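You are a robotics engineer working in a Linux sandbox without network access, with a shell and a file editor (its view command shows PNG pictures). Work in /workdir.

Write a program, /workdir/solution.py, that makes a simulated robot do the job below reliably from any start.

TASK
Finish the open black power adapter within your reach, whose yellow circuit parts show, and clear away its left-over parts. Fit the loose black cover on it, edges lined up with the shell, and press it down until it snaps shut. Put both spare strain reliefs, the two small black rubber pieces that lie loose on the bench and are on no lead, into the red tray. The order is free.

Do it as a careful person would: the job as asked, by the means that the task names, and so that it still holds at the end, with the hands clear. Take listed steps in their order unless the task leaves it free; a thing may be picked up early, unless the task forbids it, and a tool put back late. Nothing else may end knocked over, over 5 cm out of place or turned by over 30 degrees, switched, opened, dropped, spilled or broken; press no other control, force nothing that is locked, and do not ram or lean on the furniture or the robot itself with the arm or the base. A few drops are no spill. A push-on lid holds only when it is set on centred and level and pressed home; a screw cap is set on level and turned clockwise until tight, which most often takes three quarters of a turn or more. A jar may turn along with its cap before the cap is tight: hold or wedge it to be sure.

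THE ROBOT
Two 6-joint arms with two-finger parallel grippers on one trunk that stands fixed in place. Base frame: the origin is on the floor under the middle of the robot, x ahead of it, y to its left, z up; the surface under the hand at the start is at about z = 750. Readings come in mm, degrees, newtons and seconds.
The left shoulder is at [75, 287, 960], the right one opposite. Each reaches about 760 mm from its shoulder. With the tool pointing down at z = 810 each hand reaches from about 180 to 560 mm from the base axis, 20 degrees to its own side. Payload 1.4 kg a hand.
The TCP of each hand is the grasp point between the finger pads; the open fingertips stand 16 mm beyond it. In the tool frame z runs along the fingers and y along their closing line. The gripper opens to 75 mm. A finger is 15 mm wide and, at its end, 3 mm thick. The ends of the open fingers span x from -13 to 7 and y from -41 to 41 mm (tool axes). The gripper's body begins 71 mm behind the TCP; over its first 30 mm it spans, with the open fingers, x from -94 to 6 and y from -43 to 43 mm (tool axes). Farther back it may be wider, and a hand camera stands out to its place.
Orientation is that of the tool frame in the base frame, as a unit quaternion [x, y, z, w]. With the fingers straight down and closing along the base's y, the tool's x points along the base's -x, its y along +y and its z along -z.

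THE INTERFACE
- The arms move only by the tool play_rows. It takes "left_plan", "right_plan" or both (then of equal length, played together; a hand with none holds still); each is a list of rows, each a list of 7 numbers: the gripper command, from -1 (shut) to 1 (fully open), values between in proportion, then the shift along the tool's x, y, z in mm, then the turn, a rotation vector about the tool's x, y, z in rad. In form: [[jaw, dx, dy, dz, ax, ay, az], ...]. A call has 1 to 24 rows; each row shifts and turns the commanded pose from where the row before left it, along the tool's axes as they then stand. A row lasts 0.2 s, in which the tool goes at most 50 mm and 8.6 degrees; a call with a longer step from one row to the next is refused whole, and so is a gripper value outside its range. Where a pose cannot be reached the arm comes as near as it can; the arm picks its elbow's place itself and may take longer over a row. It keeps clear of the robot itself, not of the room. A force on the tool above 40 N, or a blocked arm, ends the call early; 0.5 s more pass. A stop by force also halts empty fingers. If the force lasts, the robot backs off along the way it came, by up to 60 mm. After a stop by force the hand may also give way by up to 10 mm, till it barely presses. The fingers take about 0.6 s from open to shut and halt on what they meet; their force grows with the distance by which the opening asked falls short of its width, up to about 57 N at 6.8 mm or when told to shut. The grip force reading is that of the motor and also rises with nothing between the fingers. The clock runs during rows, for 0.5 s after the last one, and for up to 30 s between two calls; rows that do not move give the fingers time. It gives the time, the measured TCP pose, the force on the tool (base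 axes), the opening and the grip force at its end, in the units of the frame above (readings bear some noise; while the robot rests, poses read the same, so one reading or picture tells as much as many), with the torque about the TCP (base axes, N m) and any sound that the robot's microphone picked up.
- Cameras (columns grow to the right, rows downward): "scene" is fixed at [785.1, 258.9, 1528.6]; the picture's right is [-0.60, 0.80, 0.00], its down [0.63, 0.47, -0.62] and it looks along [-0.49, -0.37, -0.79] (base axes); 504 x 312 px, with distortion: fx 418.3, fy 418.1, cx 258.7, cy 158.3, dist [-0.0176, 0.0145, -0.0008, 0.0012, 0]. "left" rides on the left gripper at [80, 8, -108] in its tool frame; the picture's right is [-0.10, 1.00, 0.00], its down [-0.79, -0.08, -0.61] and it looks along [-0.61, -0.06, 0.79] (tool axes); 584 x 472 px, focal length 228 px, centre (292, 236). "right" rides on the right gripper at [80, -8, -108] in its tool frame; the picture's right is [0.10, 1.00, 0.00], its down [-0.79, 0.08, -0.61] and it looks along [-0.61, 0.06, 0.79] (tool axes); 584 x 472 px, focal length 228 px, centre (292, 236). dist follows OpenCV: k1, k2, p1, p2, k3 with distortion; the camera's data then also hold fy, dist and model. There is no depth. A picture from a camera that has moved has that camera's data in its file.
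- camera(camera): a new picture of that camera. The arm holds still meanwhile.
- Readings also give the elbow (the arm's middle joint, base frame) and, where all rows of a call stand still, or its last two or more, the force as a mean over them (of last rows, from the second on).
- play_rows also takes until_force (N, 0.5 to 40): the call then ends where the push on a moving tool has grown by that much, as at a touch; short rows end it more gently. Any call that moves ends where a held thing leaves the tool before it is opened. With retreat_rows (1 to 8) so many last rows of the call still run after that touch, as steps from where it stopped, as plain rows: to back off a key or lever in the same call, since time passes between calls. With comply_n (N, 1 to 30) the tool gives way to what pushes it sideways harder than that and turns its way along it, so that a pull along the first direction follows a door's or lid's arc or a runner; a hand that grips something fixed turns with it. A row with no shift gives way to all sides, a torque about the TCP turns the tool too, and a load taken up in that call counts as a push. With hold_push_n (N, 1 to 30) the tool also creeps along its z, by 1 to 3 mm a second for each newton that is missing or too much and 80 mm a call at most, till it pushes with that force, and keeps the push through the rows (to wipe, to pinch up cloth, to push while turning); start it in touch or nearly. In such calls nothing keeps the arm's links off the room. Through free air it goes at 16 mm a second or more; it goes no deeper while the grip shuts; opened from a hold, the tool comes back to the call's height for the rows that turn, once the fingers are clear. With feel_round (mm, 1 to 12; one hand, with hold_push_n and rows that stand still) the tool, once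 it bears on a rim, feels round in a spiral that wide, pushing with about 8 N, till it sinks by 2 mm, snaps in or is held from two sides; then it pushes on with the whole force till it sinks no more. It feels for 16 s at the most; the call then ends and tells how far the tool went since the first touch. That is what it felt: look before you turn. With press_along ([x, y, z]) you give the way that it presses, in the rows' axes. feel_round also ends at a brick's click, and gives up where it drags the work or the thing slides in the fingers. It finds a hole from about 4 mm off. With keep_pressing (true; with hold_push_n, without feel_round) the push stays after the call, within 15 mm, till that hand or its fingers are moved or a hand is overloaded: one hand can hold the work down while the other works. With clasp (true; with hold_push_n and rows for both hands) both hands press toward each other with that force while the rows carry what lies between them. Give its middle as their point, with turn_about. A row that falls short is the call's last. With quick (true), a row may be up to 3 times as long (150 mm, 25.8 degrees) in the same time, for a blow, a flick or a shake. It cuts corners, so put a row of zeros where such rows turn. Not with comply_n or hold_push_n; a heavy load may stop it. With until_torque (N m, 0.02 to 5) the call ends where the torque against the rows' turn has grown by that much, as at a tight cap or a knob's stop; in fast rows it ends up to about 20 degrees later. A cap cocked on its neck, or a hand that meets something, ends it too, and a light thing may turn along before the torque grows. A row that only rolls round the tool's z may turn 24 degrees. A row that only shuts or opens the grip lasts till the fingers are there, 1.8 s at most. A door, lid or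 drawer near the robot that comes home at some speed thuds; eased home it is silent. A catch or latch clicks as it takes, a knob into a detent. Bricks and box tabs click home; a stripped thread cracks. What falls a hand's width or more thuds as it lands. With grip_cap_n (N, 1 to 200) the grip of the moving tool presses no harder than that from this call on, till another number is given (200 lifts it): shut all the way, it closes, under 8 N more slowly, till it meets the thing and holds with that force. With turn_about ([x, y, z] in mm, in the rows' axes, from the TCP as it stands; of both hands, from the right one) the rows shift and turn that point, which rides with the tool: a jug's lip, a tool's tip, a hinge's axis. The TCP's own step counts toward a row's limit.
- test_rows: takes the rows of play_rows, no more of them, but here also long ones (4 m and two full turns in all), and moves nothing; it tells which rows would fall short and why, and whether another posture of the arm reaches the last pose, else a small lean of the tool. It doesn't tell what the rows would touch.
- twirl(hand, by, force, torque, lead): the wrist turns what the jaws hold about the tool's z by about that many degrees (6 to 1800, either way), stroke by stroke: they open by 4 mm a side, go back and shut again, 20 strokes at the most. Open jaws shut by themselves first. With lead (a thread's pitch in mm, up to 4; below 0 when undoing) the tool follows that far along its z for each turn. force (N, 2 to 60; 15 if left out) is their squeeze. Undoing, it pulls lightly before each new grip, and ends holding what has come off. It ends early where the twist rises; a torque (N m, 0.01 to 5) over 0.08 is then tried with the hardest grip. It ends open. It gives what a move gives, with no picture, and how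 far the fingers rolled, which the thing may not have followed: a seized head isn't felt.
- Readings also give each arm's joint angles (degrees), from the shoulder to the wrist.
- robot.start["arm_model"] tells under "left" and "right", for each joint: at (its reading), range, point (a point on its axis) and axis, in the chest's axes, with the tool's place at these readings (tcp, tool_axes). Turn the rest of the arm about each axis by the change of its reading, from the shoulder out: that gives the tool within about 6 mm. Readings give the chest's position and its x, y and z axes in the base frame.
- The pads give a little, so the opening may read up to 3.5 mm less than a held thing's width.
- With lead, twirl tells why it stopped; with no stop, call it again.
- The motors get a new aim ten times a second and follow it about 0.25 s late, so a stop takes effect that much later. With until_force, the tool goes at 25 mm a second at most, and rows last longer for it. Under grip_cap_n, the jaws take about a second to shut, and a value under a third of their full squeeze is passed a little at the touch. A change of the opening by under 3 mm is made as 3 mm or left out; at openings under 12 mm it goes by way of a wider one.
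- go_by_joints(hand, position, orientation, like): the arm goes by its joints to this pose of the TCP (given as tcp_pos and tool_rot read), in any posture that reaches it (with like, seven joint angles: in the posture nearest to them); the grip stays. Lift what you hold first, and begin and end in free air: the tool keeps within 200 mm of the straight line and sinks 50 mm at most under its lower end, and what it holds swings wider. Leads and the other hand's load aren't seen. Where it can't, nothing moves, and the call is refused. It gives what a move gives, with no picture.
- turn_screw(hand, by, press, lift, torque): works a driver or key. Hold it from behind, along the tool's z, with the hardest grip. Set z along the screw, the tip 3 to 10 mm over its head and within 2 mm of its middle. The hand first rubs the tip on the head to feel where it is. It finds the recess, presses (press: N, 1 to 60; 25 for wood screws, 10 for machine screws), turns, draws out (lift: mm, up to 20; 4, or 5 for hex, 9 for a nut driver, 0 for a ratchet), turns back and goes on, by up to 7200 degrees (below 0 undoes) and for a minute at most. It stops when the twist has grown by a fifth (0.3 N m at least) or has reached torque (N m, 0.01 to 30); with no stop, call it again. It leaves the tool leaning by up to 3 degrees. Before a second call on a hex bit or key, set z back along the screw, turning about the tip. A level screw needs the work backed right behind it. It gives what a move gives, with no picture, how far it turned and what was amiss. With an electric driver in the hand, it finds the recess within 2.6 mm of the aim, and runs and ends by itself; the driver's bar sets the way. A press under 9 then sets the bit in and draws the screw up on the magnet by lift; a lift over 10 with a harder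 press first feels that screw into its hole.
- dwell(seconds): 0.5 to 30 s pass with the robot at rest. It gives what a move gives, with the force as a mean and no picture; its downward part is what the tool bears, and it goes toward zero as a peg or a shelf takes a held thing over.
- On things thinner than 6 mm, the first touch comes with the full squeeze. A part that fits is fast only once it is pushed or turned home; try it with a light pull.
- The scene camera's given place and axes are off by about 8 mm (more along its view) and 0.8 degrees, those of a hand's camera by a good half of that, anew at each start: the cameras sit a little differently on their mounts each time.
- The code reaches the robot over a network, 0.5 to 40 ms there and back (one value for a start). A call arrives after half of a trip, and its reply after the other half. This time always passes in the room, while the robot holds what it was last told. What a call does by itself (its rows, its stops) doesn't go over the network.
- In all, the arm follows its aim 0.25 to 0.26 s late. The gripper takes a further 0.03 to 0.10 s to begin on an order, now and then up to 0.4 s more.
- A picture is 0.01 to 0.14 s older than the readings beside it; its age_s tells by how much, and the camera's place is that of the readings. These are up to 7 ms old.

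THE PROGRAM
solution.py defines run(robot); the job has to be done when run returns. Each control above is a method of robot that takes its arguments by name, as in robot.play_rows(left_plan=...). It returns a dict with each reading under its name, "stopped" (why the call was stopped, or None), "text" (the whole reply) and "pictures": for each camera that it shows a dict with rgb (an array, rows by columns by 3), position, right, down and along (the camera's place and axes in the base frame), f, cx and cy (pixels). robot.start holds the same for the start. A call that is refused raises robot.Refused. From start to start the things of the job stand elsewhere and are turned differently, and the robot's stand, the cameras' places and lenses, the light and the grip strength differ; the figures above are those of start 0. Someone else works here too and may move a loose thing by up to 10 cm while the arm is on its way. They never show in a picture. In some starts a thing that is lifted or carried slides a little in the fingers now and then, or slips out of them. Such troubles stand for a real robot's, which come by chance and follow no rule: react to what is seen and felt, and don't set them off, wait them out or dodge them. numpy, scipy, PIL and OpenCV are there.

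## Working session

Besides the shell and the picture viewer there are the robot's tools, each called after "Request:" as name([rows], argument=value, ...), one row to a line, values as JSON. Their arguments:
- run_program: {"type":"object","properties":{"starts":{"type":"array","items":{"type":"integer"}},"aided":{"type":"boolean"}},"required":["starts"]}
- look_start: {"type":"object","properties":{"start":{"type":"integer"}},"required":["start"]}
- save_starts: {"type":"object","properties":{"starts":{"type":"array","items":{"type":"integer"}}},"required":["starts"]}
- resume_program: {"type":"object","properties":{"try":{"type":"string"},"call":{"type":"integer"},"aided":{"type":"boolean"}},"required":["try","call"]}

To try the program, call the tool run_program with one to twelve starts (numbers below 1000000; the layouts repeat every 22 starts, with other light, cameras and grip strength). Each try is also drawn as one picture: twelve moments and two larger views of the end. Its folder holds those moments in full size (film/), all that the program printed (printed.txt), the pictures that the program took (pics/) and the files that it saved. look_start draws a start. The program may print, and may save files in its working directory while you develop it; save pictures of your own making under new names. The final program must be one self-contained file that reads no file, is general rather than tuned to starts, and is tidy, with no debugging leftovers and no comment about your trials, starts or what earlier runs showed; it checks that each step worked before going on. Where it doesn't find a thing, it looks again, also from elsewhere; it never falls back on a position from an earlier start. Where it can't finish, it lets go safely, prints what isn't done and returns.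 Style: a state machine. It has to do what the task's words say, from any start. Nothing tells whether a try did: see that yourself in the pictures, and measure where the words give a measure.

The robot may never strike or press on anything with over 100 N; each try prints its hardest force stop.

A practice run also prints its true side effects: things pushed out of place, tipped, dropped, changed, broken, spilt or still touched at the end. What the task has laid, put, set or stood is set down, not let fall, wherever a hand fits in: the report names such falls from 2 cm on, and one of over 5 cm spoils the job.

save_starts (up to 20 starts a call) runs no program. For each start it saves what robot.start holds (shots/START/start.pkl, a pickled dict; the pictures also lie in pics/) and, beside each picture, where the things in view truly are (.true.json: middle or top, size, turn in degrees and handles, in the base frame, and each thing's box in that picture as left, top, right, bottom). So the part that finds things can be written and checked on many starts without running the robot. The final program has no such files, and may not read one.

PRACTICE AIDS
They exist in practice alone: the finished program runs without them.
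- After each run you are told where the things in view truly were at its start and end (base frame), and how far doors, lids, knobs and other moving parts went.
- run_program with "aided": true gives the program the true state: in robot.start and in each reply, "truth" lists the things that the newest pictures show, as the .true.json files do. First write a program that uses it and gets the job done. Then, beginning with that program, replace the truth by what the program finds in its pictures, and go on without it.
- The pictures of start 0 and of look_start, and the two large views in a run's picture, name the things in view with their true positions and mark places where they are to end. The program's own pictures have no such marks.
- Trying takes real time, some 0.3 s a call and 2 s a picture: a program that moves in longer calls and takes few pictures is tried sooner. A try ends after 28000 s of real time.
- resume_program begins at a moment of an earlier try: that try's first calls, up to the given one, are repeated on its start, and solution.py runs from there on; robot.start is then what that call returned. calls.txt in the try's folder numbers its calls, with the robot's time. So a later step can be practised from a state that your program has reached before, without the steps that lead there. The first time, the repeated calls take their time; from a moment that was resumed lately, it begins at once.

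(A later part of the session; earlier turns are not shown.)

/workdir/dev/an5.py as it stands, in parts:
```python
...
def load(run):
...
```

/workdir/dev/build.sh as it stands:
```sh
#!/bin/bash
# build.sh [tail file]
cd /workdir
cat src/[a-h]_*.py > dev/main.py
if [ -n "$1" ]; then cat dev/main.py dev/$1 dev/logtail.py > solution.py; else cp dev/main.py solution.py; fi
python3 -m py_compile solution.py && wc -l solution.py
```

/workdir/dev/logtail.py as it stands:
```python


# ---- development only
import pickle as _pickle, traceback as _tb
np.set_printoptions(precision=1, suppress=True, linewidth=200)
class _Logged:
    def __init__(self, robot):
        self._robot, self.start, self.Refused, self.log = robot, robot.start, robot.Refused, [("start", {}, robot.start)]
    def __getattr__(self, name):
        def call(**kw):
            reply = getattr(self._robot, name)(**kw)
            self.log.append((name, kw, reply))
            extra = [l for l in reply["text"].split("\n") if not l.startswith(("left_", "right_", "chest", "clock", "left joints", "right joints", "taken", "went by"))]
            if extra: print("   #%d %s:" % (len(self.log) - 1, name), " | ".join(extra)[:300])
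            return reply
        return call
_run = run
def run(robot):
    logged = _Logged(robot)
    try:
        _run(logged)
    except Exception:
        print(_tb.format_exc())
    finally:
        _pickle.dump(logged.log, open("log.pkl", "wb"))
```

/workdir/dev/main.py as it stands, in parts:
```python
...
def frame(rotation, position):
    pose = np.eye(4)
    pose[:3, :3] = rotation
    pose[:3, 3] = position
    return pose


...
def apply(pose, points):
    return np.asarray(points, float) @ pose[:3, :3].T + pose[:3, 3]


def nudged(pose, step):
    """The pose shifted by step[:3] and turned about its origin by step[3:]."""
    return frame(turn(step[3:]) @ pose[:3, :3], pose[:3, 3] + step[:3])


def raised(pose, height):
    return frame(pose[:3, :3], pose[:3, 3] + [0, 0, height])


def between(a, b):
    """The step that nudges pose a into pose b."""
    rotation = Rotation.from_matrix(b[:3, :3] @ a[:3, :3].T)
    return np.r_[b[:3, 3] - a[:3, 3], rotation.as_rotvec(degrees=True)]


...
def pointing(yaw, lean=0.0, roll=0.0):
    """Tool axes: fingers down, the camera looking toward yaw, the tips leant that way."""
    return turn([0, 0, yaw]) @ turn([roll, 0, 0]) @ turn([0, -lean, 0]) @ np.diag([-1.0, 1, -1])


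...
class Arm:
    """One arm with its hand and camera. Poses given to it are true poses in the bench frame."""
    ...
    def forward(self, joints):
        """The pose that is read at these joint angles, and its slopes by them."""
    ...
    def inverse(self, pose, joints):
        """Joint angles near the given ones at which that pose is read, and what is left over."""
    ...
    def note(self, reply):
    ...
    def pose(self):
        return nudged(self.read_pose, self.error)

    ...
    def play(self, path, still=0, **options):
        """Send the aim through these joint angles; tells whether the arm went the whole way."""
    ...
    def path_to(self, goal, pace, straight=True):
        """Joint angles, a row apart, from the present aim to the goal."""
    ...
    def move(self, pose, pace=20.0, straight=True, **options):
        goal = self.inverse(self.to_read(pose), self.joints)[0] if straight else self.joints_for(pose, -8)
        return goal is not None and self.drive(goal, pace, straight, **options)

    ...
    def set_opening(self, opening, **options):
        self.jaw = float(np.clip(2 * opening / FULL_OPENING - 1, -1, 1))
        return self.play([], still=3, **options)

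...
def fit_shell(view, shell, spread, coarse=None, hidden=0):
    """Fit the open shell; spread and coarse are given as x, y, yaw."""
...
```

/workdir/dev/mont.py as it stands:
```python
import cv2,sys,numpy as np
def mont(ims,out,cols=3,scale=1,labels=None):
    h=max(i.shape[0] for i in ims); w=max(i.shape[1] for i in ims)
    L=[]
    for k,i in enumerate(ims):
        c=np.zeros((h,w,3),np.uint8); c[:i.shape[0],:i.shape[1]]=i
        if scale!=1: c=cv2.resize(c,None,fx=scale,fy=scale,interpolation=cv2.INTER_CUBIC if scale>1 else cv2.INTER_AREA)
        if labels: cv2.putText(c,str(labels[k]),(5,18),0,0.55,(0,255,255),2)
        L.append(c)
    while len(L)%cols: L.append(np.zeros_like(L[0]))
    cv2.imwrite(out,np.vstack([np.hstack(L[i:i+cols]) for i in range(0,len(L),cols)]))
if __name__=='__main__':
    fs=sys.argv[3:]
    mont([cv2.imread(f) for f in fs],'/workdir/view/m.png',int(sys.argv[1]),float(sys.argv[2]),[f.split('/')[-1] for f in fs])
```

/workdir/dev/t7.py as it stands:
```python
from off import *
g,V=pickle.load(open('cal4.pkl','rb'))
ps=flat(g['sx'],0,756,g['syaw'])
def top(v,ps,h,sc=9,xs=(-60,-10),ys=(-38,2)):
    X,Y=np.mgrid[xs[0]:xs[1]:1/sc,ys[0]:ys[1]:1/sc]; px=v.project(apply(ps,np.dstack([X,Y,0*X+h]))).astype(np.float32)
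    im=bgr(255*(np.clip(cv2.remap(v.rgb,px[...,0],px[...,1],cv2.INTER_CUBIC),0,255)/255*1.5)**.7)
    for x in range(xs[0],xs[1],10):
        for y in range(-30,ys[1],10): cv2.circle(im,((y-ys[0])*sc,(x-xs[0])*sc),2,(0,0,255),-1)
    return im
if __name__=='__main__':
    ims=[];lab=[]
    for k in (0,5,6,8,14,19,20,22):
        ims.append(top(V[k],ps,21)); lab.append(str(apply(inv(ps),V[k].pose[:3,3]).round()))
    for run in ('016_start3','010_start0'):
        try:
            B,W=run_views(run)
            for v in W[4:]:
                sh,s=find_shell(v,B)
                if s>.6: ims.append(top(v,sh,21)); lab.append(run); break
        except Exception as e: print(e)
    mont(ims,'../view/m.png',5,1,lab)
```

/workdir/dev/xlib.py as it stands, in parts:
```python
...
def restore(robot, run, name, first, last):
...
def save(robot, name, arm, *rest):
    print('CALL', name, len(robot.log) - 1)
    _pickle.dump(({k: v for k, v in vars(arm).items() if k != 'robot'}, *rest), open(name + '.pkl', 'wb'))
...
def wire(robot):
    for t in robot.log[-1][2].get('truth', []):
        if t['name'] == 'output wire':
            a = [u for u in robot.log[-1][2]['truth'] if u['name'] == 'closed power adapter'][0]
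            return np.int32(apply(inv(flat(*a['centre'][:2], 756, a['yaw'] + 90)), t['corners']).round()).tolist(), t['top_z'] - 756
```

View /workdir/view/m.png

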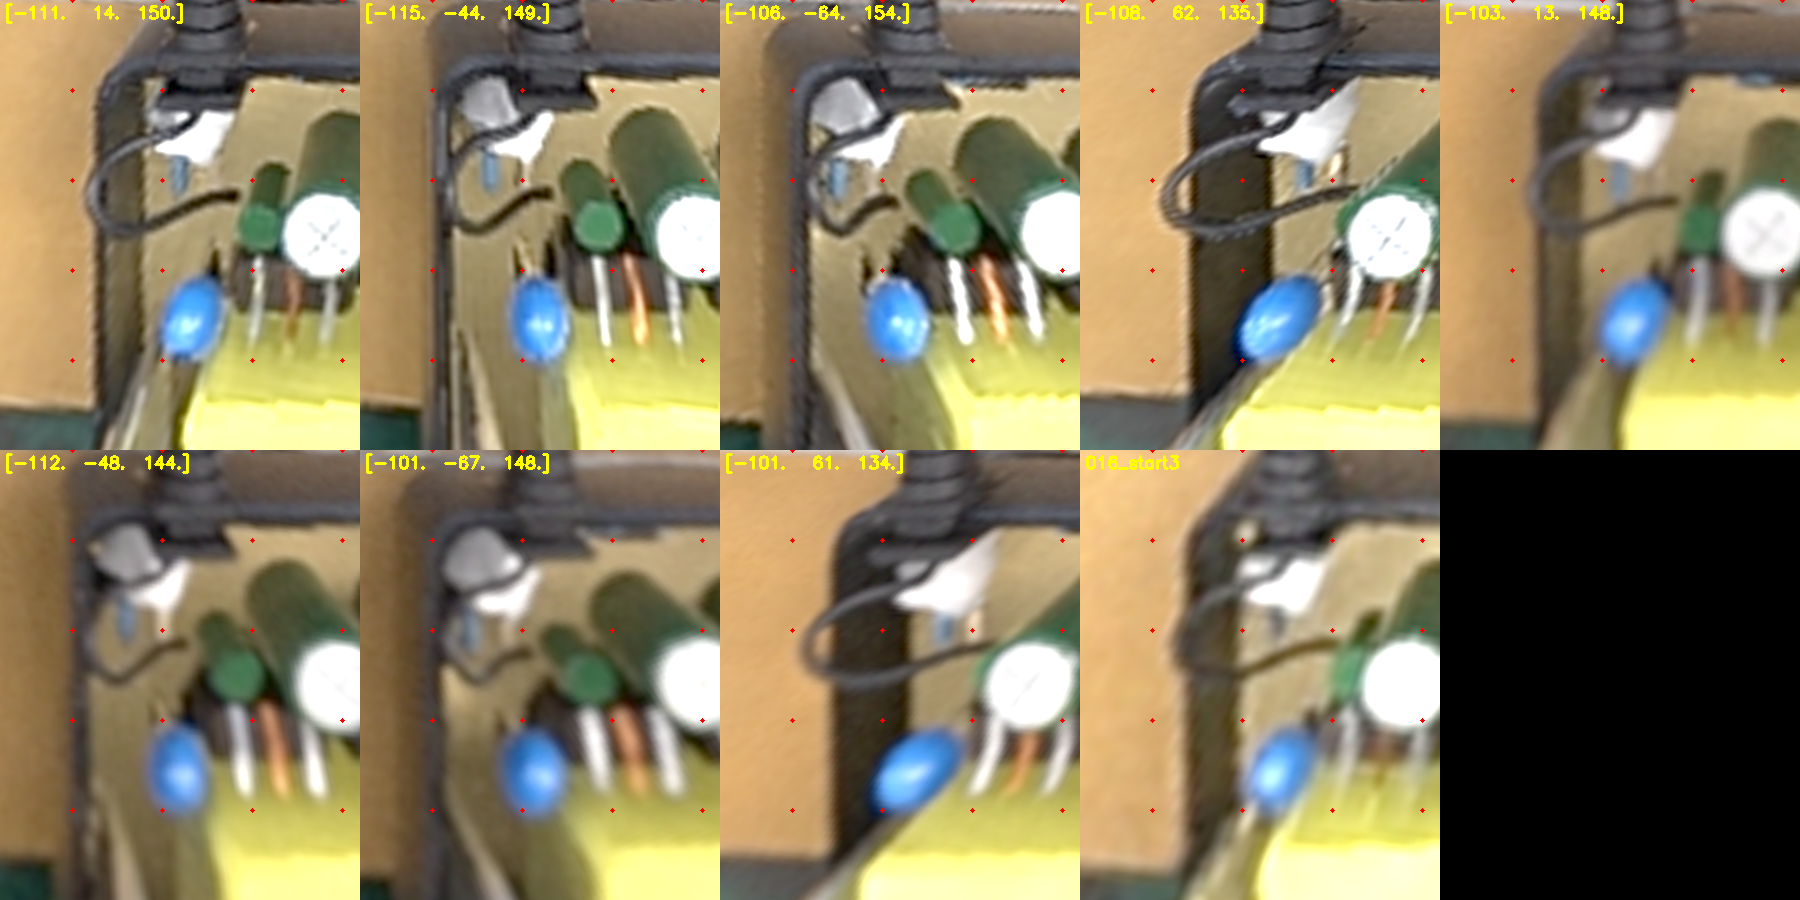

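```bash
cd /workdir; for r in 014_start3 016_start3 017_start3 018_start3; do echo "== $r"; cat runs/$r/printed.txt | cut -c1-200 | tail -32; done; grep -l "pop" runs/*/printed.txt
```

```text
== 014_start3
(0, 0) end [ 4.   0.2 20.9  0.1 -0.2  0.3] shell [-0.1 -0.6 -0.5] yaw -0.2
   y [-0.5 -0.4 -0.7 -0.8  0.1 -0.3  0.7  0.   0.5 -0.4] z [23.5 23.1 20.6 20.1] f [2.7 1.1 2.  4.7]
(0, -1) end [ 2.9 -2.5 28.8 -0.1 -0.4 -1.1] shell [0.1 1.3 0.8] yaw 1.9
   y [-1.9 -1.4 -1.3 -2.1 -1.5 -1.1] z [29.8 29.3 29.4 28.6] f [0.9 0.9 2.2 3.1]
(0, -2) end [ 0.5 -2.  28.1  0.1 -0.1  0. ] shell [0.  0.  0.1] yaw 2.0
   y [-1.9 -2.9 -1.3 -2.5 -2.  -2. ] z [32.  29.6 28.1 27.8] f [2.3 1.8 2.8 3.6]
(0, -3) end [ 1.2 -2.5 28.  -0.   0.2  0.1] shell [ 0.1 -0.   0. ] yaw 1.9
   y [-3.4 -4.  -3.6 -3.6 -2.5 -3.  -3.7 -2.5] z [28.1 27.9 27.7 27.3] f [2.5 1.8 2.8 7.2]
(0, 1) end [ 3.4  2.1 31.7  0.2 -0.6  0.7] shell [-0.2 -0.4 -0.6] yaw 0.9
   y [0.  0.3 0.9 1.3 1.6] z [31.3 31.9 31.  30.5] f [0.8 0.2 0.9 3.3]
(0, 2) end [ 2.5  2.5 31.5 -0.2 -0.5  0.1] shell [-0.1 -0.6 -0.2] yaw 0.8
   y [1.9 2.1 1.5 2.3 1.8] z [32.9 32.1 31.5 31.4] f [2.3 1.9 2.5 4.1]
(2, 0) end [ 4.3 -0.5 20.9  0.1 -0.2  0.2] shell [-0.2  0.3 -0.4] yaw 0.5
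   y [ 2.3  1.3 -0.2 -0.3 -1.2 -0.4  0.2 -1.   0.1 -0.3] z [24.1 22.  21.1 20.4] f [0.4 2.3 1.7 4.1]
(-2, 0) end [-1.4  0.5 20.7 -0.1 -1.   0. ] shell [ 0.1 -0.3  0.1] yaw 1.1
   y [-1.7 -0.6 -0.9 -0.6 -1.  -1.1 -0.3  0.2 -0.3  0.2] z [23.2 20.9 19.8 19.6] f [1.7 1.  2.2 3.5]
(-4, 0) end [-1.3  0.  24.3  0.1  0.1  0.6] shell [-2.1  0.7 -0.5] yaw 0.7
   y [ 0.3 -0.5  0.5  0.3  0.1  0.3 -0.3  0.8] z [27.4 25.3 24.1 24.1] f [1.5 2.5 1.9 3.3]
(0, 0) end [ 3.4  0.3 21.2 -0.1 -0.8  0.2] shell [ 0.1 -0.1 -0. ] yaw 0.4
   y [-0.5 -0.4 -0.3 -0.7 -0.9 -0.6 -0.4 -0.7 -0.4  0.3] z [23.2 23.  22.6 20.8] f [0.6 0.5 2.7 4.1]
== 016_start3
grip 57.5 [-0.4  0.1  0.7  0.1 -0.   0. ]
  look slip [-0.  0. -0.] 0.85 shell [0.2 0.4 0.1] 0.59 rel [ 9.  96.3 46.6  0.1 -0.3 -2. ]
  look slip [-0.1  0.  -0.1] 0.68 shell [-0.1 -3.5 -0. ] 1.00 rel [ 0.2  4.4 41.6  0.3 -0.6  0.4]
CALL above 23
35 [-0.8  0.7 33.6  0.2  0.   0.2] [-7.1 -0.2  0.6]
33 [-0.3  0.7 33.6  0.2 -0.1  0.2] [0.  0.  1.4]
31 [-2.4 -0.1 28.3 -0.   0.6  0. ] [-8.1 -1.1  0.3]
29 [-0.1  0.2 30.2  0.1 -0.1  0.1] [12.4  4.  -2.3]
  look slip [-0.1 -0.1  0.1] 0.69 shell [-0.  -0.3  0. ] 1.00 rel [-0.8  0.7 28.5  0.2  0.3  0.3]
27 [-1.1  0.9 25.2  0.2  0.2  0.1] [-4.   0.1  0.6]
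25 [-1.1  0.7 24.7  0.2  0.3  0.1] [-6.3 -1.1  0.4]
24 [-1.1  0.5 24.7  0.2  0.3  0.1] [-4.9 -0.8  0.4]
  look slip [0. 0. 0.] 0.66 shell [0.  0.1 0. ] 0.94 rel [-0.8  0.4 26.2  0.2  0.2  0.1]
23 [ 0.7  1.  26.   0.  -0.2  0. ] [-3.5 -0.9  0.9]
22 [ 1.4  0.4 23.6  0.1 -0.3  0. ] [-0.2  0.1  2.1]
21 [ 1.8  0.  23.2  0.1 -0.5 -0. ] [4.6 1.6 4.2]
  look slip [-0.  -0.  -0.1] 0.71 shell [ 0.  -0.2 -0. ] 0.98 rel [ 1.9  0.2 23.3  0.2 -0.6 -0. ]
CALL touch 36
5 [ 1.3  0.3 22.3  0.2 -0.7 -0. ] [-1.6 -0.3  4.4] [-0.22, -0.18, 0.04]
  look slip [-0.   0.1 -0. ] 0.66 shell [ 0.   0.1 -0. ] 0.98 rel [ 1.9  0.2 23.2  0.2 -0.8 -0. ]
10 [ 1.5 -0.1 22.   0.2 -0.6 -0. ] [-3.6 -0.6  7.8] [-0.26, -0.19, 0.02]
  look slip [ 0.  -0.  -0.1] 0.73 shell [ 0.  -0.3  0. ] 1.00 rel [ 1.9  0.2 23.1  0.2 -0.9  0. ]
15 [ 0.9 -0.2 21.4  0.2 -0.7 -0. ] [-2.1  0.6 12.6] [-0.14, 0.02, -0.02]
  look slip [ 0.1  0.  -0.2] 0.71 shell [-0.  -0.3  0. ] 0.93 rel [ 1.9  0.2 23.   0.3 -1.1  0. ]
20 [ 0.5 -0.2 21.8  0.1 -0.6  0. ] [-2.7  0.3 18.1] [-0.32, -0.15, -0.03]
  look slip [-0.   0.  -0.1] 0.69 shell [ 0.  -0.4 -0. ] 0.93 rel [ 1.8  0.1 22.9  0.2 -1.1  0.1]
25 [-0.7 -0.4 19.6 -0.3 -0.6  0.3] [ 0.8  1.1 21.9] [-0.29, -0.04, -0.01]
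  look slip [-0.   0.  -0.1] 0.64 shell [-0.  -0.4 -0. ] 0.91 rel [ 1.8 -0.  22.7 -0.2 -1.2  0.3]
   #47 play_rows: heard: snap
30 [-0.5 -0.1 16.6 -0.3 -0.8  0.1] [ 0.9  0.5 24.5] [-0.12, -0.06, 0.05]
  look slip [-0.3  1.2  1.5] 0.53 shell [0. 0. 0.] 0.00 rel [-0.3 -0.1 18.6 -0.2  0.5  0.5]
   #50 play_rows: heard: pop
== 017_start3
10 True [-0.5 -0.5  8.9] [483.1, 10.0, 800.2]
20 True [-1.8  0.3 17.9] [481.1, 10.7, 797.2]
   #3 play_rows: heard: snap
25 True [ 0.3  0.1 20.3] [478.6, 12.7, 790.3]
  look 0.57 rel [ 0.3 -1.3 17.5 -0.5  0.9 -0.1] [([489.0, 13.0, 772.0], 0, [756.0, 788.0]), ([489.0, 13.0, 784.0], 1, [774.0, 794.0])]
30 True [ 2.9  0.1 26.8] [477.3, 13.9, 787.6]
  look 0.52 rel [-0.1 -1.1 18.6  0.2  0.2  0.2] [([489.0, 13.0, 772.0], 0, [756.0, 788.0]), ([489.0, 13.0, 784.0], 0, [774.0, 794.0])]
   #7 play_rows: stops so far: 1 | stopped in row 5 (left hand): the arm was blocked; the commanded pose is now the measured one
35 False [0.3 0.4 4.4] [482.5, 11.4, 795.0]
  look 0.53 rel [ 0.1  0.9 18.4  0.2 -0.   0.3] [([489.0, 13.0, 772.0], 0, [756.0, 789.0]), ([489.0, 13.0, 784.0], 0, [774.0, 793.0])]
   #9 play_rows: stops so far: 2 | stopped in row 21 (left hand): the arm was blocked; the commanded pose is now the measured one
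40 False [1.  0.7 3.8] [482.1, 11.0, 794.9]
  look 0.53 rel [ 0.1  0.3 18.4  0.2 -0.1  0.3] [([489.0, 13.0, 772.0], 0, [756.0, 789.0]), ([489.0, 13.0, 784.0], 0, [774.0, 793.0])]
   #11 play_rows: stops so far: 2
30 True [ 4.5  1.4 26.8] [475.6, 14.0, 782.9]
  look 0.53 rel [-0.1 -2.2 18.4  0.2 -0.1  0.3] [([489.0, 13.0, 772.0], 0, [756.0, 789.0]), ([489.0, 13.0, 784.0], 0, [774.0, 793.0])]
   #13 play_rows: stops so far: 2
20 True [-2.2 -0.2 20. ] [478.9, 12.1, 790.3]
   #14 play_rows: stops so far: 2
10 True [ 1.1  0.6 10.4] [481.3, 10.9, 792.9]
   #15 play_rows: stops so far: 2
5 True [3.1 2.3 5.1] [481.4, 10.6, 794.5]
  look 0.53 rel [-0.1 -0.5 18.5  0.1 -0.1  0.3] [([489.0, 13.0, 772.0], 0, [756.0, 789.0]), ([489.0, 13.0, 784.0], 0, [774.0, 793.0])]
   #17 play_rows: stops so far: 2
0 True [-6.9 -0.2  0.6] [482.2, 10.5, 795.4]
  look 0.52 rel [ 0.1 -0.  18.4  0.1  0.   0.2] [([489.0, 13.0, 772.0], 0, [756.0, 789.0]), ([489.0, 13.0, 784.0], 0, [774.0, 793.0])]
   #19 play_rows: stops so far: 2
-3 True [ 1.6 -0.2 -1.6] [481.8, 10.4, 796.7]
  look 0.54 rel [-0.4 -0.4 18.6  0.   0.1  0.2] [([488.0, 13.0, 772.0], 0, [756.0, 789.0]), ([488.0, 13.0, 784.0], 0, [774.0, 794.0])]
   #21 play_rows: heard: pop | stops so far: 2
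   #22 play_rows: stops so far: 2
== 018_start3
  up rel [ 0.7 -0.6 25.5  0.  -0.2 -0. ] F 0.5 shell [-16.   2.] [([435.0, 41.0, 773.0], 0)]
down rel [ 1.7 -0.5 23.2  0.1 -0.6 -0. ] F 3.9 shell [-15.9   2. ] [([436.0, 41.0, 773.0], 0)]
  up rel [ 0.6 -0.8 24.7 -0.1 -0.2 -0. ] F 0.1 shell [-16.1   2. ] [([435.0, 41.0, 773.0], 0)]
down rel [ 3.5 -0.6 22.2 -0.  -0.8 -0. ] F 5.3 shell [-16.1   2. ] [([436.0, 41.0, 774.0], 12)]
  up rel [ 1.1 -0.1 23.7  0.  -0.1 -0. ] F 1.2 shell [-16.6   2. ] [([435.0, 42.0, 773.0], 0)]
down rel [ 4.1  0.7 22.2  0.1 -0.9 -0.1] F 6.2 shell [-16.7   2. ] [([435.0, 41.0, 775.0], 12)]
  up rel [ 1.2  0.2 23.8  0.  -0.1  0. ] F -0.3 shell [-17.3   2. ] [([434.0, 42.0, 774.0], 0)]
down rel [ 3.1  0.5 22.3  0.1 -0.5  0. ] F 4.2 shell [-17.8   2. ] [([434.0, 42.0, 774.0], 6)]
  up rel [-0.8 -0.4 23.9 -0.1  0.2 -0. ] F -3.1 shell [-17.8   2. ] [([432.0, 45.0, 774.0], 0)]
down rel [ 1.3  0.9 21.7  0.  -0.4 -0. ] F 3.5 shell [-17.8   2. ] [([432.0, 45.0, 774.0], 11)]
  up rel [ 0.5  0.4 23.9  0.   0.   0.1] F 0.4 shell [-17.8   2. ] [([432.0, 45.0, 774.0], 0)]
down rel [ 0.9  0.8 19.2  0.  -0.3  0.1] F 3.4 shell [-17.8   2. ] [([431.0, 46.0, 774.0], 1)]
CALL 70
5 rel [ 1.6 -0.2 18.8 -0.1 -0.4  0.1] F 5.0 shell [-17.8   2. ] [([431.0, 46.0, 774.0], 2)]
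10 rel [ 1.7 -0.9 18.3 -0.1 -0.   0.1] F 8.2 shell [-17.8   2. ] [([431.0, 46.0, 774.0], 2)]
15 rel [ 1.7 -0.8 18.2  0.1 -0.   0.1] F 13.4 shell [-17.8   2. ] [([431.0, 46.0, 774.0], 2)]
20 rel [ 1.6 -1.3 18.2  0.1  0.   0.1] F 18.3 shell [-17.8   2. ] [([431.0, 46.0, 774.0], 2)]
25 rel [ 1.6 -1.6 18.2  0.1  0.   0.1] F 23.1 shell [-17.8   2. ] [([431.0, 46.0, 774.0], 2)]
30 rel [ 1.7 -1.8 18.2  0.1 -0.1  0.1] F 26.1 shell [-17.8   2. ] [([431.0, 46.0, 774.0], 2)]
10 rel [ 1.9 -0.9 18.3  0.  -0.   0.2] F 8.8 shell [-17.8   2. ] [([431.0, 46.0, 774.0], 2)]
0 rel [ 1.2 -0.1 18.5 -0.   0.1  0.2] F 0.2 shell [-17.8   2. ] [([431.0, 46.0, 774.0], 2)]
runs/016_start3/printed.txt
runs/017_start3/printed.txt
runs/020_start3/printed.txt
```

```bash
cd /workdir/dev; cat xlib.py - > x10.py <<'EOF'
def run(robot):
    arm, shell, cover, lean = restore(robot, '022_start3', 'low', 18, 18)
    def look(t=''):
        nonlocal shell
        v = arm.look(); sh, s = fit_shell(v, shell, [2, 4, 1], [1, 4, 0]); print(t, 'shell', between(shell, sh)[[0, 1, 5]], round(s, 2), 'tip', apply(inv(sh) @ arm.pose, [6, -37.5, 16]), wire(robot))
        if s > .4: shell = sh
    q = arm.joints.copy()
    arm.play([q + arm.sag]); look('relax')
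    for d in (.7, 1.1, 1.5, 1.9):
        arm.play(arm.path_to(q + arm.sag - [d, 0, 0, 0, 0, 0], 3, straight=False)); look(d)
    arm.play(arm.path_to(q + arm.sag, 3, straight=False)); look('back')
    arm.move(raised(arm.pose, 30)); look()
    save(robot, 'end', arm, shell, cover, lean)
EOF
./build.sh x10.py
```

```text
840 solution.py
```

Request:
resume_program(try="022_start3", call=18, aided=true)

```text
start 3: the program ran to its end; ended at 20 s after 14 calls; force stops 0; side effects: none; picture: runs/025_start3/film.png
truly, at the start (base frame, mm): closed power adapter middle [489.0, 14.0, 772.0], turned -133.0 degrees; spare strain relief middle [322.0, -55.0, 754.0], turned -36.0 degrees; red reject tray middle [559.0, -168.0, 775.0], turned -123.0 degrees; spare strain relief middle [404.0, -131.0, 760.0], turned -50.0 degrees; white rag middle [220.0, -131.0, 762.0], its own corners [[306.0, -111.0, 760.0], [252.0, -137.0, 753.0], [191.0, -226.0, 758.0], [138.0, -41.0, 742.0]], 49% lying open; output lead middle [420.0, 99.0, 756.0]; strain relief middle [435.0, 41.0, 773.0], turned -133.0 degrees; white rag middle [366.0, -364.0, 764.0], its own corners [[446.0, -328.0, 755.0], [387.0, -353.0, 751.0], [265.0, -423.0, 753.0], [365.0, -242.0, 751.0]], 40% lying open; coiled lead middle [471.0, 180.0, 755.0], turned 47.0 degrees; plug lead middle [496.0, 226.0, 752.0]; adapter cover middle [559.0, 78.0, 765.0], turned -135.0 degrees; barrel plug middle [547.0, 260.0, 755.0], turned -135.0 degrees
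truly, at the end (base frame, mm): closed power adapter middle [492.0, 17.0, 772.0], turned -138.0 degrees; spare strain relief middle [322.0, -55.0, 754.0], turned -36.0 degrees; red reject tray middle [559.0, -168.0, 775.0], turned -123.0 degrees; spare strain relief middle [404.0, -131.0, 760.0], turned -50.0 degrees; output wire middle [450.0, 31.0, 773.0]; strain relief middle [440.0, 49.0, 774.0], turned -132.0 degrees; output lead middle [420.0, 102.0, 756.0]; adapter cover middle [559.0, 78.0, 765.0], turned -135.0 degrees; coiled lead middle [471.0, 180.0, 755.0], turned 47.0 degrees; plug lead middle [496.0, 226.0, 752.0]; white rag middle [220.0, -131.0, 762.0], its own corners [[306.0, -111.0, 760.0], [252.0, -137.0, 753.0], [191.0, -226.0, 758.0], [138.0, -41.0, 742.0]], 49% lying open; barrel plug middle [547.0, 260.0, 755.0], turned -135.0 degrees; white rag middle [366.0, -364.0, 764.0], its own corners [[446.0, -328.0, 755.0], [387.0, -353.0, 751.0], [265.0, -423.0, 753.0], [365.0, -242.0, 751.0]], 40% lying open; aluminium profile middle [707.0, -240.0, 770.0], turned -133.0 degrees
relax shell [-0.1 -0.6 -0.1] 0.9 tip [-41.8 -33.1  18.6] ([[-33, -25, 19], [-31, -15, 9], [-48, -16, 17], [-39, -28, 22]], 22.0)
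0.7 shell [ 0.1  1.  -0.1] 0.88 tip [-42.9 -29.5  18.7] ([[-33, -25, 19], [-31, -15, 9], [-48, -16, 17], [-39, -28, 22]], 22.0)
1.1 shell [-0.1  1.2 -1.2] 0.86 tip [-42.4 -29.6  18.1] ([[-33, -23, 19], [-31, -14, 9], [-48, -15, 17], [-40, -28, 22]], 22.0)
1.5 shell [-0.1  2.4 -2.1] 0.92 tip [-41.4 -30.1  17.4] ([[-34, -25, 19], [-32, -14, 9], [-49, -16, 17], [-41, -28, 21]], 22.0)
1.9 shell [-0.   1.2 -1.4] 1.0 tip [-42.4 -29.4  19.3] ([[-33, -25, 19], [-31, -15, 9], [-48, -16, 17], [-40, -28, 21]], 22.0)
back shell [-0.2 -3.3 -0.5] 0.98 tip [-40.1 -37.3  19.9] ([[-33, -25, 19], [-31, -15, 9], [-48, -16, 17], [-40, -28, 21]], 22.0)
 shell [-0.  -0.1 -0.2] 0.92 tip [-40.2 -37.   49.7] ([[-33, -25, 19], [-31, -15, 9], [-48, -16, 17], [-40, -28, 21]], 22.0)
CALL end 14
```

```bash
cd /workdir/dev; cat > t10.py <<'EOF'
from t7 import *
ims=[];lab=[]
for k in (0,6,8):
    ims.append(top(V[k],ps,21,6,(-62,58),(-40,40))); lab.append(str(apply(inv(ps),V[k].pose[:3,3]).round()))
mont(ims,'../view/m.png',3,1,lab)
EOF
python3 t10.py
```

```text
(no output)
```

View /workdir/view/m.png

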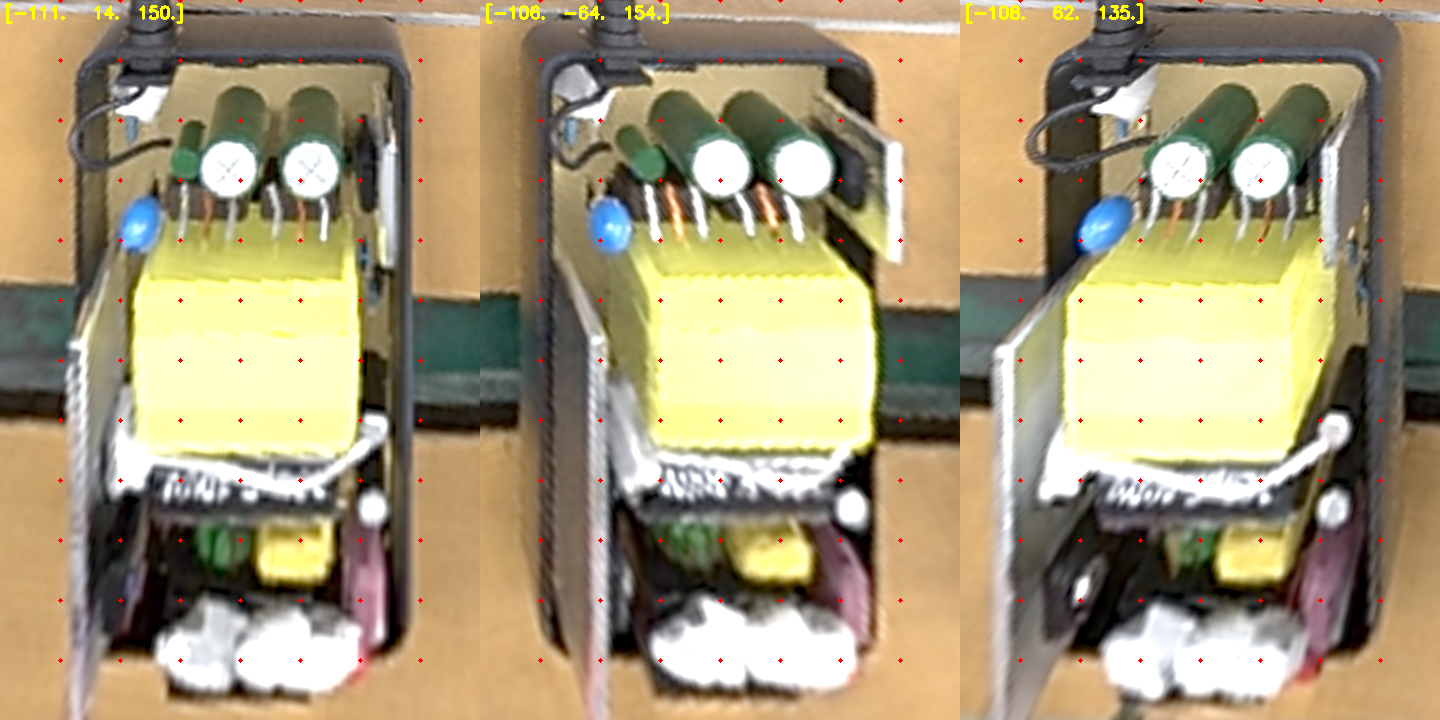

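```bash
cd /workdir/dev; cat xlib.py - > x11.py <<'EOF'
def run(robot):
    np.set_printoptions(precision=2)
    arm, shell, cover, lean = restore(robot, '022_start3', 'low', 18, 18)
    at = lambda h, y=5: shell @ frame(pointing(0, lean), [-42, y, h]) @ frame(np.eye(3), [-6, 0, -16])
    tip = lambda: apply(inv(shell) @ arm.pose, [6, 0, 16])
    arm.move(at(60)); arm.move(at(40))
    low = arm.aim.copy(); lead = arm.aim - arm.joints
    for up, pace in ((20, 10), (20, 3), (40, 20), (10, 30)):
        high = arm.inverse(raised(arm.forward(low)[0], up), low)[0]
        print(up, pace)
        for k in range(4):
            arm.play(arm.path_to(high, 20)); a = tip()
            arm.play(arm.path_to(low, pace)); b = tip(); l = arm.aim - arm.joints
            arm.set_opening(48); c = tip(); arm.set_opening(75)
            print('  ', a, b, c - b, l)
EOF
./build.sh x11.py
```

```text
842 solution.py
```

Request:
resume_program(try="022_start3", call=18, aided=true)

```text
start 3: the program ran to its end; ended at 89 s after 66 calls; force stops 0; side effects: none; picture: runs/026_start3/film.png
truly, at the start (base frame, mm): closed power adapter middle [489.0, 14.0, 772.0], turned -133.0 degrees; spare strain relief middle [322.0, -55.0, 754.0], turned -36.0 degrees; red reject tray middle [559.0, -168.0, 775.0], turned -123.0 degrees; spare strain relief middle [404.0, -131.0, 760.0], turned -50.0 degrees; white rag middle [220.0, -131.0, 762.0], its own corners [[306.0, -111.0, 760.0], [252.0, -137.0, 753.0], [191.0, -226.0, 758.0], [138.0, -41.0, 742.0]], 49% lying open; output lead middle [420.0, 99.0, 756.0]; strain relief middle [435.0, 41.0, 773.0], turned -133.0 degrees; white rag middle [366.0, -364.0, 764.0], its own corners [[446.0, -328.0, 755.0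], [387.0, -353.0, 751.0], [265.0, -423.0, 753.0], [365.0, -242.0, 751.0]], 40% lying open; coiled lead middle [471.0, 180.0, 755.0], turned 47.0 degrees; plug lead middle [496.0, 226.0, 752.0]; adapter cover middle [559.0, 78.0, 765.0], turned -135.0 degrees; barrel plug middle [547.0, 260.0, 755.0], turned -135.0 degrees
truly, at the end (base frame, mm): closed power adapter middle [489.0, 14.0, 772.0], turned -133.0 degrees; spare strain relief middle [322.0, -55.0, 754.0], turned -36.0 degrees; red reject tray middle [559.0, -168.0, 775.0], turned -123.0 degrees; spare strain relief middle [404.0, -131.0, 760.0], turned -50.0 degrees; strain relief middle [435.0, 41.0, 773.0], turned -133.0 degrees; output wire middle [446.0, 24.0, 773.0]; output lead middle [420.0, 99.0, 756.0]; adapter cover middle [559.0, 78.0, 765.0], turned -135.0 degrees; coiled lead middle [471.0, 180.0, 755.0], turned 47.0 degrees; plug lead middle [496.0, 226.0, 752.0]; barrel plug middle [547.0, 260.0, 755.0], turned -135.0 degrees; white rag middle [220.0, -131.0, 762.0], its own corners [[306.0, -111.0, 760.0], [252.0, -137.0, 753.0], [191.0, -226.0, 758.0], [138.0, -41.0, 742.0]], 49% lying open; white rag middle [366.0, -364.0, 764.0], its own corners [[446.0, -328.0, 755.0], [387.0, -353.0, 751.0], [265.0, -423.0, 753.0], [365.0, -242.0, 751.0]], 40% lying open; aluminium profile middle [707.0, -240.0, 770.0], turned -133.0 degrees
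20 10
   [-47.66   4.86  48.58] [-42.06   5.66  39.58] [-0.86  0.29 -1.79] [-0.1   0.73  0.41 -0.38 -0.1   0.04]
   [-47.37   4.86  47.18] [-41.57   6.51  39.36] [-0.85 -0.64 -1.29] [-0.03  0.74  0.34 -0.17 -0.12  0.14]
   [-49.     4.74  45.4 ] [-41.59   5.91  39.07] [-2.04 -0.7  -2.77] [-0.06  0.72  0.32 -0.16 -0.01  0.14]
   [-47.59   4.88  46.49] [-43.33   5.73  36.19] [-0.02 -0.43  0.  ] [-0.04  0.53 -0.02 -0.02 -0.02  0.04]
20 3
   [-48.92   3.74  44.21] [-42.72   4.8   37.09] [-0.22  0.08 -0.1 ] [-0.16  0.53  0.2  -0.18 -0.01  0.04]
   [-48.45   4.3   46.  ] [-44.7    5.35  35.02] [ 0.89 -0.6  -0.42] [-0.06  0.48 -0.21 -0.07 -0.01  0.14]
   [-49.58   4.25  44.42] [-43.04   4.66  37.8 ] [ 0.08  0.08 -0.1 ] [-0.17  0.51  0.4  -0.48 -0.01  0.04]
   [-50.51   3.26  43.84] [-44.91   4.34  35.42] [-0.49  0.09 -2.2 ] [-0.15  0.5  -0.15 -0.23 -0.02 -0.16]
40 20
   [-49.19   3.08  62.32] [-42.98   4.88  38.37] [-1.38 -0.37 -2.08] [-0.13  1.11 -0.59  0.34 -0.02 -0.16]
   [-49.37   2.84  61.53] [-43.18   5.12  37.97] [-2.01 -0.68 -1.16] [-0.12  1.18 -0.81  0.53 -0.09 -0.17]
   [-48.49   4.29  65.31] [-42.43   5.02  39.57] [-1.87 -0.61 -3.08] [-0.15  0.9   0.08 -0.2  -0.11 -0.16]
   [-50.84   3.68  60.85] [-41.91   4.77  40.66] [-1.29 -0.44 -2.08] [-0.16  0.98  0.19 -0.27 -0.01 -0.16]
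10 30
   [-47.68   3.52  39.66] [-42.59   4.6   38.57] [-1.63 -0.29 -2.08] [-0.19  0.94 -0.22  0.09 -0.1  -0.16]
   [-46.61   3.87  41.14] [-42.86   4.7   38.07] [-2.48 -0.54 -2.57] [-0.11  0.94 -0.34  0.17  0.07 -0.16]
   [-46.08   3.16  42.54] [-42.57   3.37  39.58] [-1.67  0.68 -2.48] [-0.3   0.96 -0.04 -0.19  0.   -0.16]
   [-47.26   3.21  40.45] [-41.68   3.35  39.36] [-0.8   0.83 -0.79] [-0.32  0.91  0.03 -0.04  0.01 -0.16]
```

```bash
cd /workdir/dev; cat > t11.py <<'EOF'
from off import *
np.set_printoptions(precision=2)
L=pickle.load(open('../runs/026_start3/log.pkl','rb'))
V,*rest=pickle.load(open('../runs/022_start3/low.pkl','rb')); arm=Arm.__new__(Arm); vars(arm).update(V)
c=arm.forward(arm.aim)[0]; aim=arm.aim
for n,k,r in L[1:]:
    arm.note(r)
    for row in k['left_plan']: c=c@frame(Rotation.from_rotvec(row[4:]).as_matrix(),row[1:4])
    aim=arm.inverse(c,aim)[0]
    print(len(k['left_plan']), '%.1f'%arm.opening, aim[1:4], (aim-arm.joints), arm.force, r['clock'])
print(L[5][2]['text'])
EOF
python3 t11.py
```

```text
3 75.1 [55.34 54.01 61.41] [-0.23 -1.1   0.14 -0.22 -0.16 -0.17] [-3.25 -0.57 -2.  ] 13.1
2 75.1 [57.91 57.78 56.7 ] [-0.09  0.79  0.66 -0.41 -0.1   0.04] [ 2.26 -0.14  2.8 ] 14.0
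1 75.1 [56.78 55.31 60.31] [-0.08 -0.19 -0.48  0.   -0.1   0.04] [-9.76 -2.12 -0.6 ] 14.7
2 75.1 [57.91 57.79 56.7 ] [-0.1   0.73  0.41 -0.38 -0.1   0.04] [-8.41 -2.62  1.2 ] 15.7
3 48.1 [57.91 57.79 56.7 ] [-0.03  0.72  0.01 -0.08 -0.02  0.14] [-2.4  -0.71  1.9 ] 17.0
3 75.1 [57.91 57.79 56.7 ] [-0.07  0.7  -0.14  0.18 -0.11  0.04] [1.56 0.28 1.1 ] 18.3
1 75.1 [56.78 55.31 60.31] [-0.1  -0.31 -0.57  0.24 -0.1   0.14] [-9.62 -1.98 -0.7 ] 19.1
2 75.1 [57.91 57.79 56.7 ] [-0.03  0.74  0.34 -0.17 -0.12  0.14] [5.16 1.34 2.7 ] 20.2
3 48.1 [57.91 57.79 56.7 ] [-0.05  0.7   0.1  -0.07 -0.02  0.14] [-2.33 -1.63  1.3 ] 21.5
3 75.1 [57.91 57.79 56.7 ] [-0.04  0.68  0.1  -0.06  0.01  0.13] [-1.41 -0.71  1.  ] 22.9
1 75.1 [56.78 55.31 60.31] [-0.05 -0.26 -1.1   0.46 -0.02  0.14] [-3.54 -0.57 -2.  ] 23.6
2 75.1 [57.91 57.79 56.7 ] [-0.06  0.71  0.32 -0.16 -0.01  0.14] [5.94 1.84 0.7 ] 24.5
3 48.1 [57.91 57.79 56.7 ] [-0.13  0.69 -0.3   0.13 -0.12  0.04] [1.06 1.34 0.  ] 25.8
3 75.1 [57.91 57.79 56.7 ] [-0.05  0.57 -0.12 -0.18  0.08  0.14] [-6.01 -1.2   0.3 ] 27.2
1 75.1 [56.78 55.31 60.31] [-0.02 -0.38 -0.61  0.27  0.07  0.14] [-1.41 -0.28 -1.3 ] 27.9
2 75.1 [57.91 57.79 56.7 ] [-0.04  0.53 -0.02 -0.02 -0.02  0.04] [-4.81 -2.26  1.  ] 28.8
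3 48.1 [57.91 57.79 56.7 ] [-0.08  0.54 -0.03 -0.03 -0.01  0.04] [1.34 0.07 0.1 ] 30.2
3 75.1 [57.91 57.79 56.7 ] [-0.11  0.53 -0.04 -0.04 -0.03  0.04] [0.42 0.57 0.5 ] 31.5
1 75.1 [56.78 55.31 60.31] [-0.16 -0.42 -1.08  0.52 -0.01  0.04] [-2.19  0.07 -2.3 ] 32.2
7 75.1 [57.91 57.79 56.7 ] [-0.16  0.53  0.21 -0.18 -0.01  0.04] [1.84 0.85 2.1 ] 34.2
3 48.1 [57.91 57.79 56.7 ] [-0.14  0.52  0.19 -0.2  -0.02  0.04] [ 1.98  0.71 -0.2 ] 35.5
3 75.1 [57.91 57.79 56.7 ] [-0.14  0.54  0.12 -0.17 -0.02  0.04] [1.63 0.49 1.5 ] 36.8
1 75.1 [56.78 55.31 60.31] [-0.11 -0.4  -0.7   0.18 -0.03  0.14] [-4.45  0.21 -1.3 ] 37.6
7 75.1 [57.91 57.79 56.7 ] [-0.06  0.48 -0.21 -0.07 -0.01  0.14] [-5.59 -1.91  0.4 ] 39.5
3 48.1 [57.91 57.79 56.7 ] [-0.13  0.52 -0.36  0.26  0.01  0.03] [2.05 1.48 1.2 ] 40.8
3 75.1 [57.91 57.79 56.7 ] [-0.12  0.52 -0.37 -0.06 -0.02  0.04] [-3.75 -0.64 -0.7 ] 42.2
1 75.1 [56.78 55.31 60.31] [-0.09 -0.46 -0.96  0.28 -0.    0.14] [-4.67 -1.7  -1.8 ] 42.9
7 75.1 [57.91 57.79 56.7 ] [-0.17  0.51  0.4  -0.48 -0.01  0.04] [1.41 0.42 1.4 ] 44.8
3 48.1 [57.91 57.79 56.7 ] [-0.17  0.54  0.32 -0.37 -0.11 -0.16] [1.77 1.06 1.  ] 46.2
3 75.1 [57.91 57.79 56.7 ] [-0.15  0.53  0.31 -0.38 -0.02 -0.16] [ 1.41 -0.14  1.1 ] 47.5
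1 75.1 [56.78 55.31 60.31] [-0.16 -0.41 -1.2   0.3  -0.01 -0.16] [ 1.41  0.71 -1.9 ] 48.2
7 75.1 [57.91 57.79 56.7 ] [-0.15  0.5  -0.15 -0.23 -0.02 -0.16] [1.91 0.49 1.1 ] 50.2
3 48.1 [57.91 57.79 56.7 ] [-0.13  0.49 -0.65  0.27 -0.02 -0.16] [2.4  0.99 0.5 ] 51.5
3 75.1 [57.91 57.79 56.7 ] [-0.14  0.52 -0.7   0.31 -0.02 -0.16] [ 0.85 -0.14 -0.2 ] 52.8
2 75.1 [56.04 52.13 64.23] [-0.2  -0.39 -1.56  0.85  0.   -0.16] [ 7.99  1.91 -2.6 ] 53.8
2 75.1 [57.91 57.78 56.7 ] [-0.13  1.11 -0.59  0.34 -0.02 -0.16] [1.98 0.28 2.2 ] 54.7
3 48.1 [57.91 57.78 56.7 ] [-0.17  0.98 -0.83  0.41 -0.11 -0.16] [ 1.06 -0.35  0.6 ] 56.0
3 75.1 [57.91 57.78 56.7 ] [-0.17  0.99 -0.89  0.43 -0.11 -0.16] [0.92 0.64 0.4 ] 57.4
2 75.1 [56.04 52.13 64.23] [-0.27 -0.49 -1.56  0.86 -0.11 -0.16] [ 8.56  2.05 -2.2 ] 58.3
2 75.1 [57.91 57.78 56.7 ] [-0.12  1.18 -0.81  0.53 -0.09 -0.17] [-7.5 -2.4  0.5] 59.4
3 48.1 [57.91 57.78 56.7 ] [-0.13  1.03 -0.83  0.18 -0.02 -0.16] [-5.37 -1.27  0.6 ] 60.8
3 75.1 [57.91 57.78 56.7 ] [-0.15  1.06 -0.79  0.17 -0.01 -0.16] [-0.42 -0.14 -0.3 ] 62.5
2 75.1 [56.04 52.13 64.23] [-0.12 -0.47 -0.73  0.17 -0.09 -0.06] [-1.7  -0.99 -3.2 ] 63.5
2 75.1 [57.91 57.78 56.7 ] [-0.15  0.9   0.08 -0.2  -0.11 -0.16] [2.26 0.14 2.2 ] 64.4
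3 48.1 [57.91 57.78 56.7 ] [-0.15  0.89 -0.62  0.22 -0.02 -0.16] [-1.06  0.49  0.6 ] 65.7
3 75.1 [57.91 57.78 56.7 ] [-0.17  0.88 -0.63  0.21 -0.01 -0.16] [-5.37 -1.13 -0.3 ] 67.0
2 75.1 [56.04 52.13 64.23] [-0.1  -0.58 -1.57  0.63  0.   -0.16] [-5.23 -0.85 -3.  ] 68.0
2 75.1 [57.91 57.78 56.7 ] [-0.16  0.98  0.19 -0.27 -0.01 -0.16] [1.56 0.71 2.1 ] 68.9
3 48.1 [57.91 57.78 56.7 ] [-0.21  0.96 -0.27 -0.01 -0.09 -0.16] [-1.84 -0.14  1.8 ] 70.2
3 75.1 [57.91 57.78 56.7 ] [-0.19  0.92 -0.38  0.14 -0.1  -0.16] [1.34 0.64 1.2 ] 71.6
1 75.1 [57.31 56.62 58.47] [-0.22  0.43 -1.39  0.65 -0.09 -0.17] [-1.63 -0.49 -0.8 ] 72.3
1 75.1 [57.91 57.78 56.7 ] [-0.19  0.94 -0.22  0.09 -0.1  -0.16] [1.41 0.28 1.6 ] 73.0
3 48.1 [57.91 57.78 56.7 ] [-0.13  0.93 -0.71  0.3   0.08 -0.16] [ 1.06 -0.78  1.  ] 74.4
3 75.1 [57.91 57.78 56.7 ] [-0.16  0.94 -0.76  0.35  0.09 -0.16] [-3.54 -1.84  1.2 ] 75.7
1 75.1 [57.31 56.62 58.47] [-0.13  0.44 -1.05  0.49  0.08 -0.16] [-3.25 -1.56 -0.9 ] 76.5
1 75.1 [57.91 57.78 56.7 ] [-0.11  0.94 -0.34  0.17  0.07 -0.16] [3.25 1.27 1.4 ] 77.2
3 48.1 [57.91 57.78 56.7 ] [-0.16  0.96 -1.    0.39 -0.01 -0.16] [-4.45 -0.21  0.1 ] 78.5
3 75.1 [57.91 57.78 56.7 ] [-0.15  0.97 -0.94  0.35  0.09 -0.16] [ 0.42 -0.14  0.4 ] 80.3
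1 75.1 [57.31 56.62 58.47] [-0.25  0.4  -0.64  0.13  0.02 -0.17] [-10.32  -2.12   0.2 ] 81.0
1 75.1 [57.91 57.78 56.7 ] [-0.3   0.96 -0.04 -0.19  0.   -0.16] [7.07 1.84 1.1 ] 81.7
3 48.1 [57.91 57.78 56.7 ] [-0.19  0.96 -0.62  0.17 -0.   -0.16] [1.56 0.   0.9 ] 83.0
3 75.1 [57.91 57.78 56.7 ] [-0.18  0.95 -0.63  0.17 -0.01 -0.16] [ 0.99 -0.14  1.3 ] 84.4
1 75.1 [57.31 56.62 58.47] [-0.24  0.39 -1.12  0.44 -0.02 -0.16] [-8.63 -1.84 -1.3 ] 85.2
1 75.1 [57.91 57.78 56.7 ] [-0.32  0.91  0.03 -0.04  0.01 -0.16] [-5.52 -0.28  0.9 ] 85.9
3 48.1 [57.91 57.78 56.7 ] [-0.25  0.82 -0.01 -0.09 -0.11 -0.16] [-3.32 -0.64  1.9 ] 87.3
3 75.1 [57.91 57.78 56.7 ] [-0.2   0.8  -0.52  0.3   0.1  -0.16] [ 2.26 -0.42  0.6 ] 88.6
clock: 17.0
left_tcp_pos: [464.1, 39.5, 809.8]
left_tool_rot: [0.359, 0.93, -0.032, 0.067]
left_ft_force: [-2.2, 1.2, 1.9]
left_mean force: [-1.95, 0.43, 0.93]
left_wrist_torque: [0.03, -0.02, 0.02]
left_width: 48.1
left_gripper_force: 0.2
left_joint angles: [33.0, 57.2, 0.0, 57.8, 56.8, 88.0, -9.2]
left_elbow: [263.1, 167.9, 1103.2]
right_tcp_pos: [302.8, -137.9, 991.5]
right_tool_rot: [0.0, 1.0, 0.004, 0.0]
right_ft_force: [0.4, -0.6, 0.1]
right_mean force: [0.09, -0.13, -0.24]
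right_wrist_torque: [0.02, 0.01, 0.03]
right_width: 75.1
right_gripper_force: 0.0
right_joint angles: [29.2, 12.4, 0.0, 88.2, 79.2, 89.6, 29.2]
right_elbow: [127.2, -263.1, 1218.0]
left joints allow a turn about the tool's z of: [110.0, -130.0]
chest position: [-0.1, -0.0, 960.0]
chest axes: [[1.0, 0.0, 0.0], [0.0, 1.0, 0.0], [0.0, 0.0, 1.0]]
```

```bash
cd /workdir/dev; cat xlib.py - > x11.py <<'EOF'
def run(robot):
    np.set_printoptions(precision=1)
    arm, shell, cover, lean = restore(robot, '022_start3', 'low', 18, 18)
    at = lambda h, y=5: shell @ frame(pointing(0, lean), [-42, y, h]) @ frame(np.eye(3), [-6, 0, -16])
    tip = lambda: apply(inv(shell) @ arm.pose, [6, 0, 16])
    arm.move(at(60)); arm.move(at(45))
    def shift(d): arm.play([arm.inverse(nudged(arm.forward(arm.aim)[0], np.r_[d, 0, 0, 0]), arm.aim)[0]])
    for target in (40, 44, 40, 42, 39, 43, 41):
        zs = [tip()[2]]; arm.play([arm.joints]); zs.append(tip()[2])
        for k in range(25):
            e = target - tip()[2]
            if abs(e) < .6: break
            shift([0, 0, np.sign(e) * 1.0]); zs.append(tip()[2])
        a = tip(); arm.play([arm.joints]); b = tip(); arm.set_opening(48); c = tip(); arm.set_opening(75); d = tip()
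        print(target, np.array(zs), '\n    ', a, b - a, c - b, d - c)
EOF
./build.sh x11.py
```

```text
842 solution.py
```

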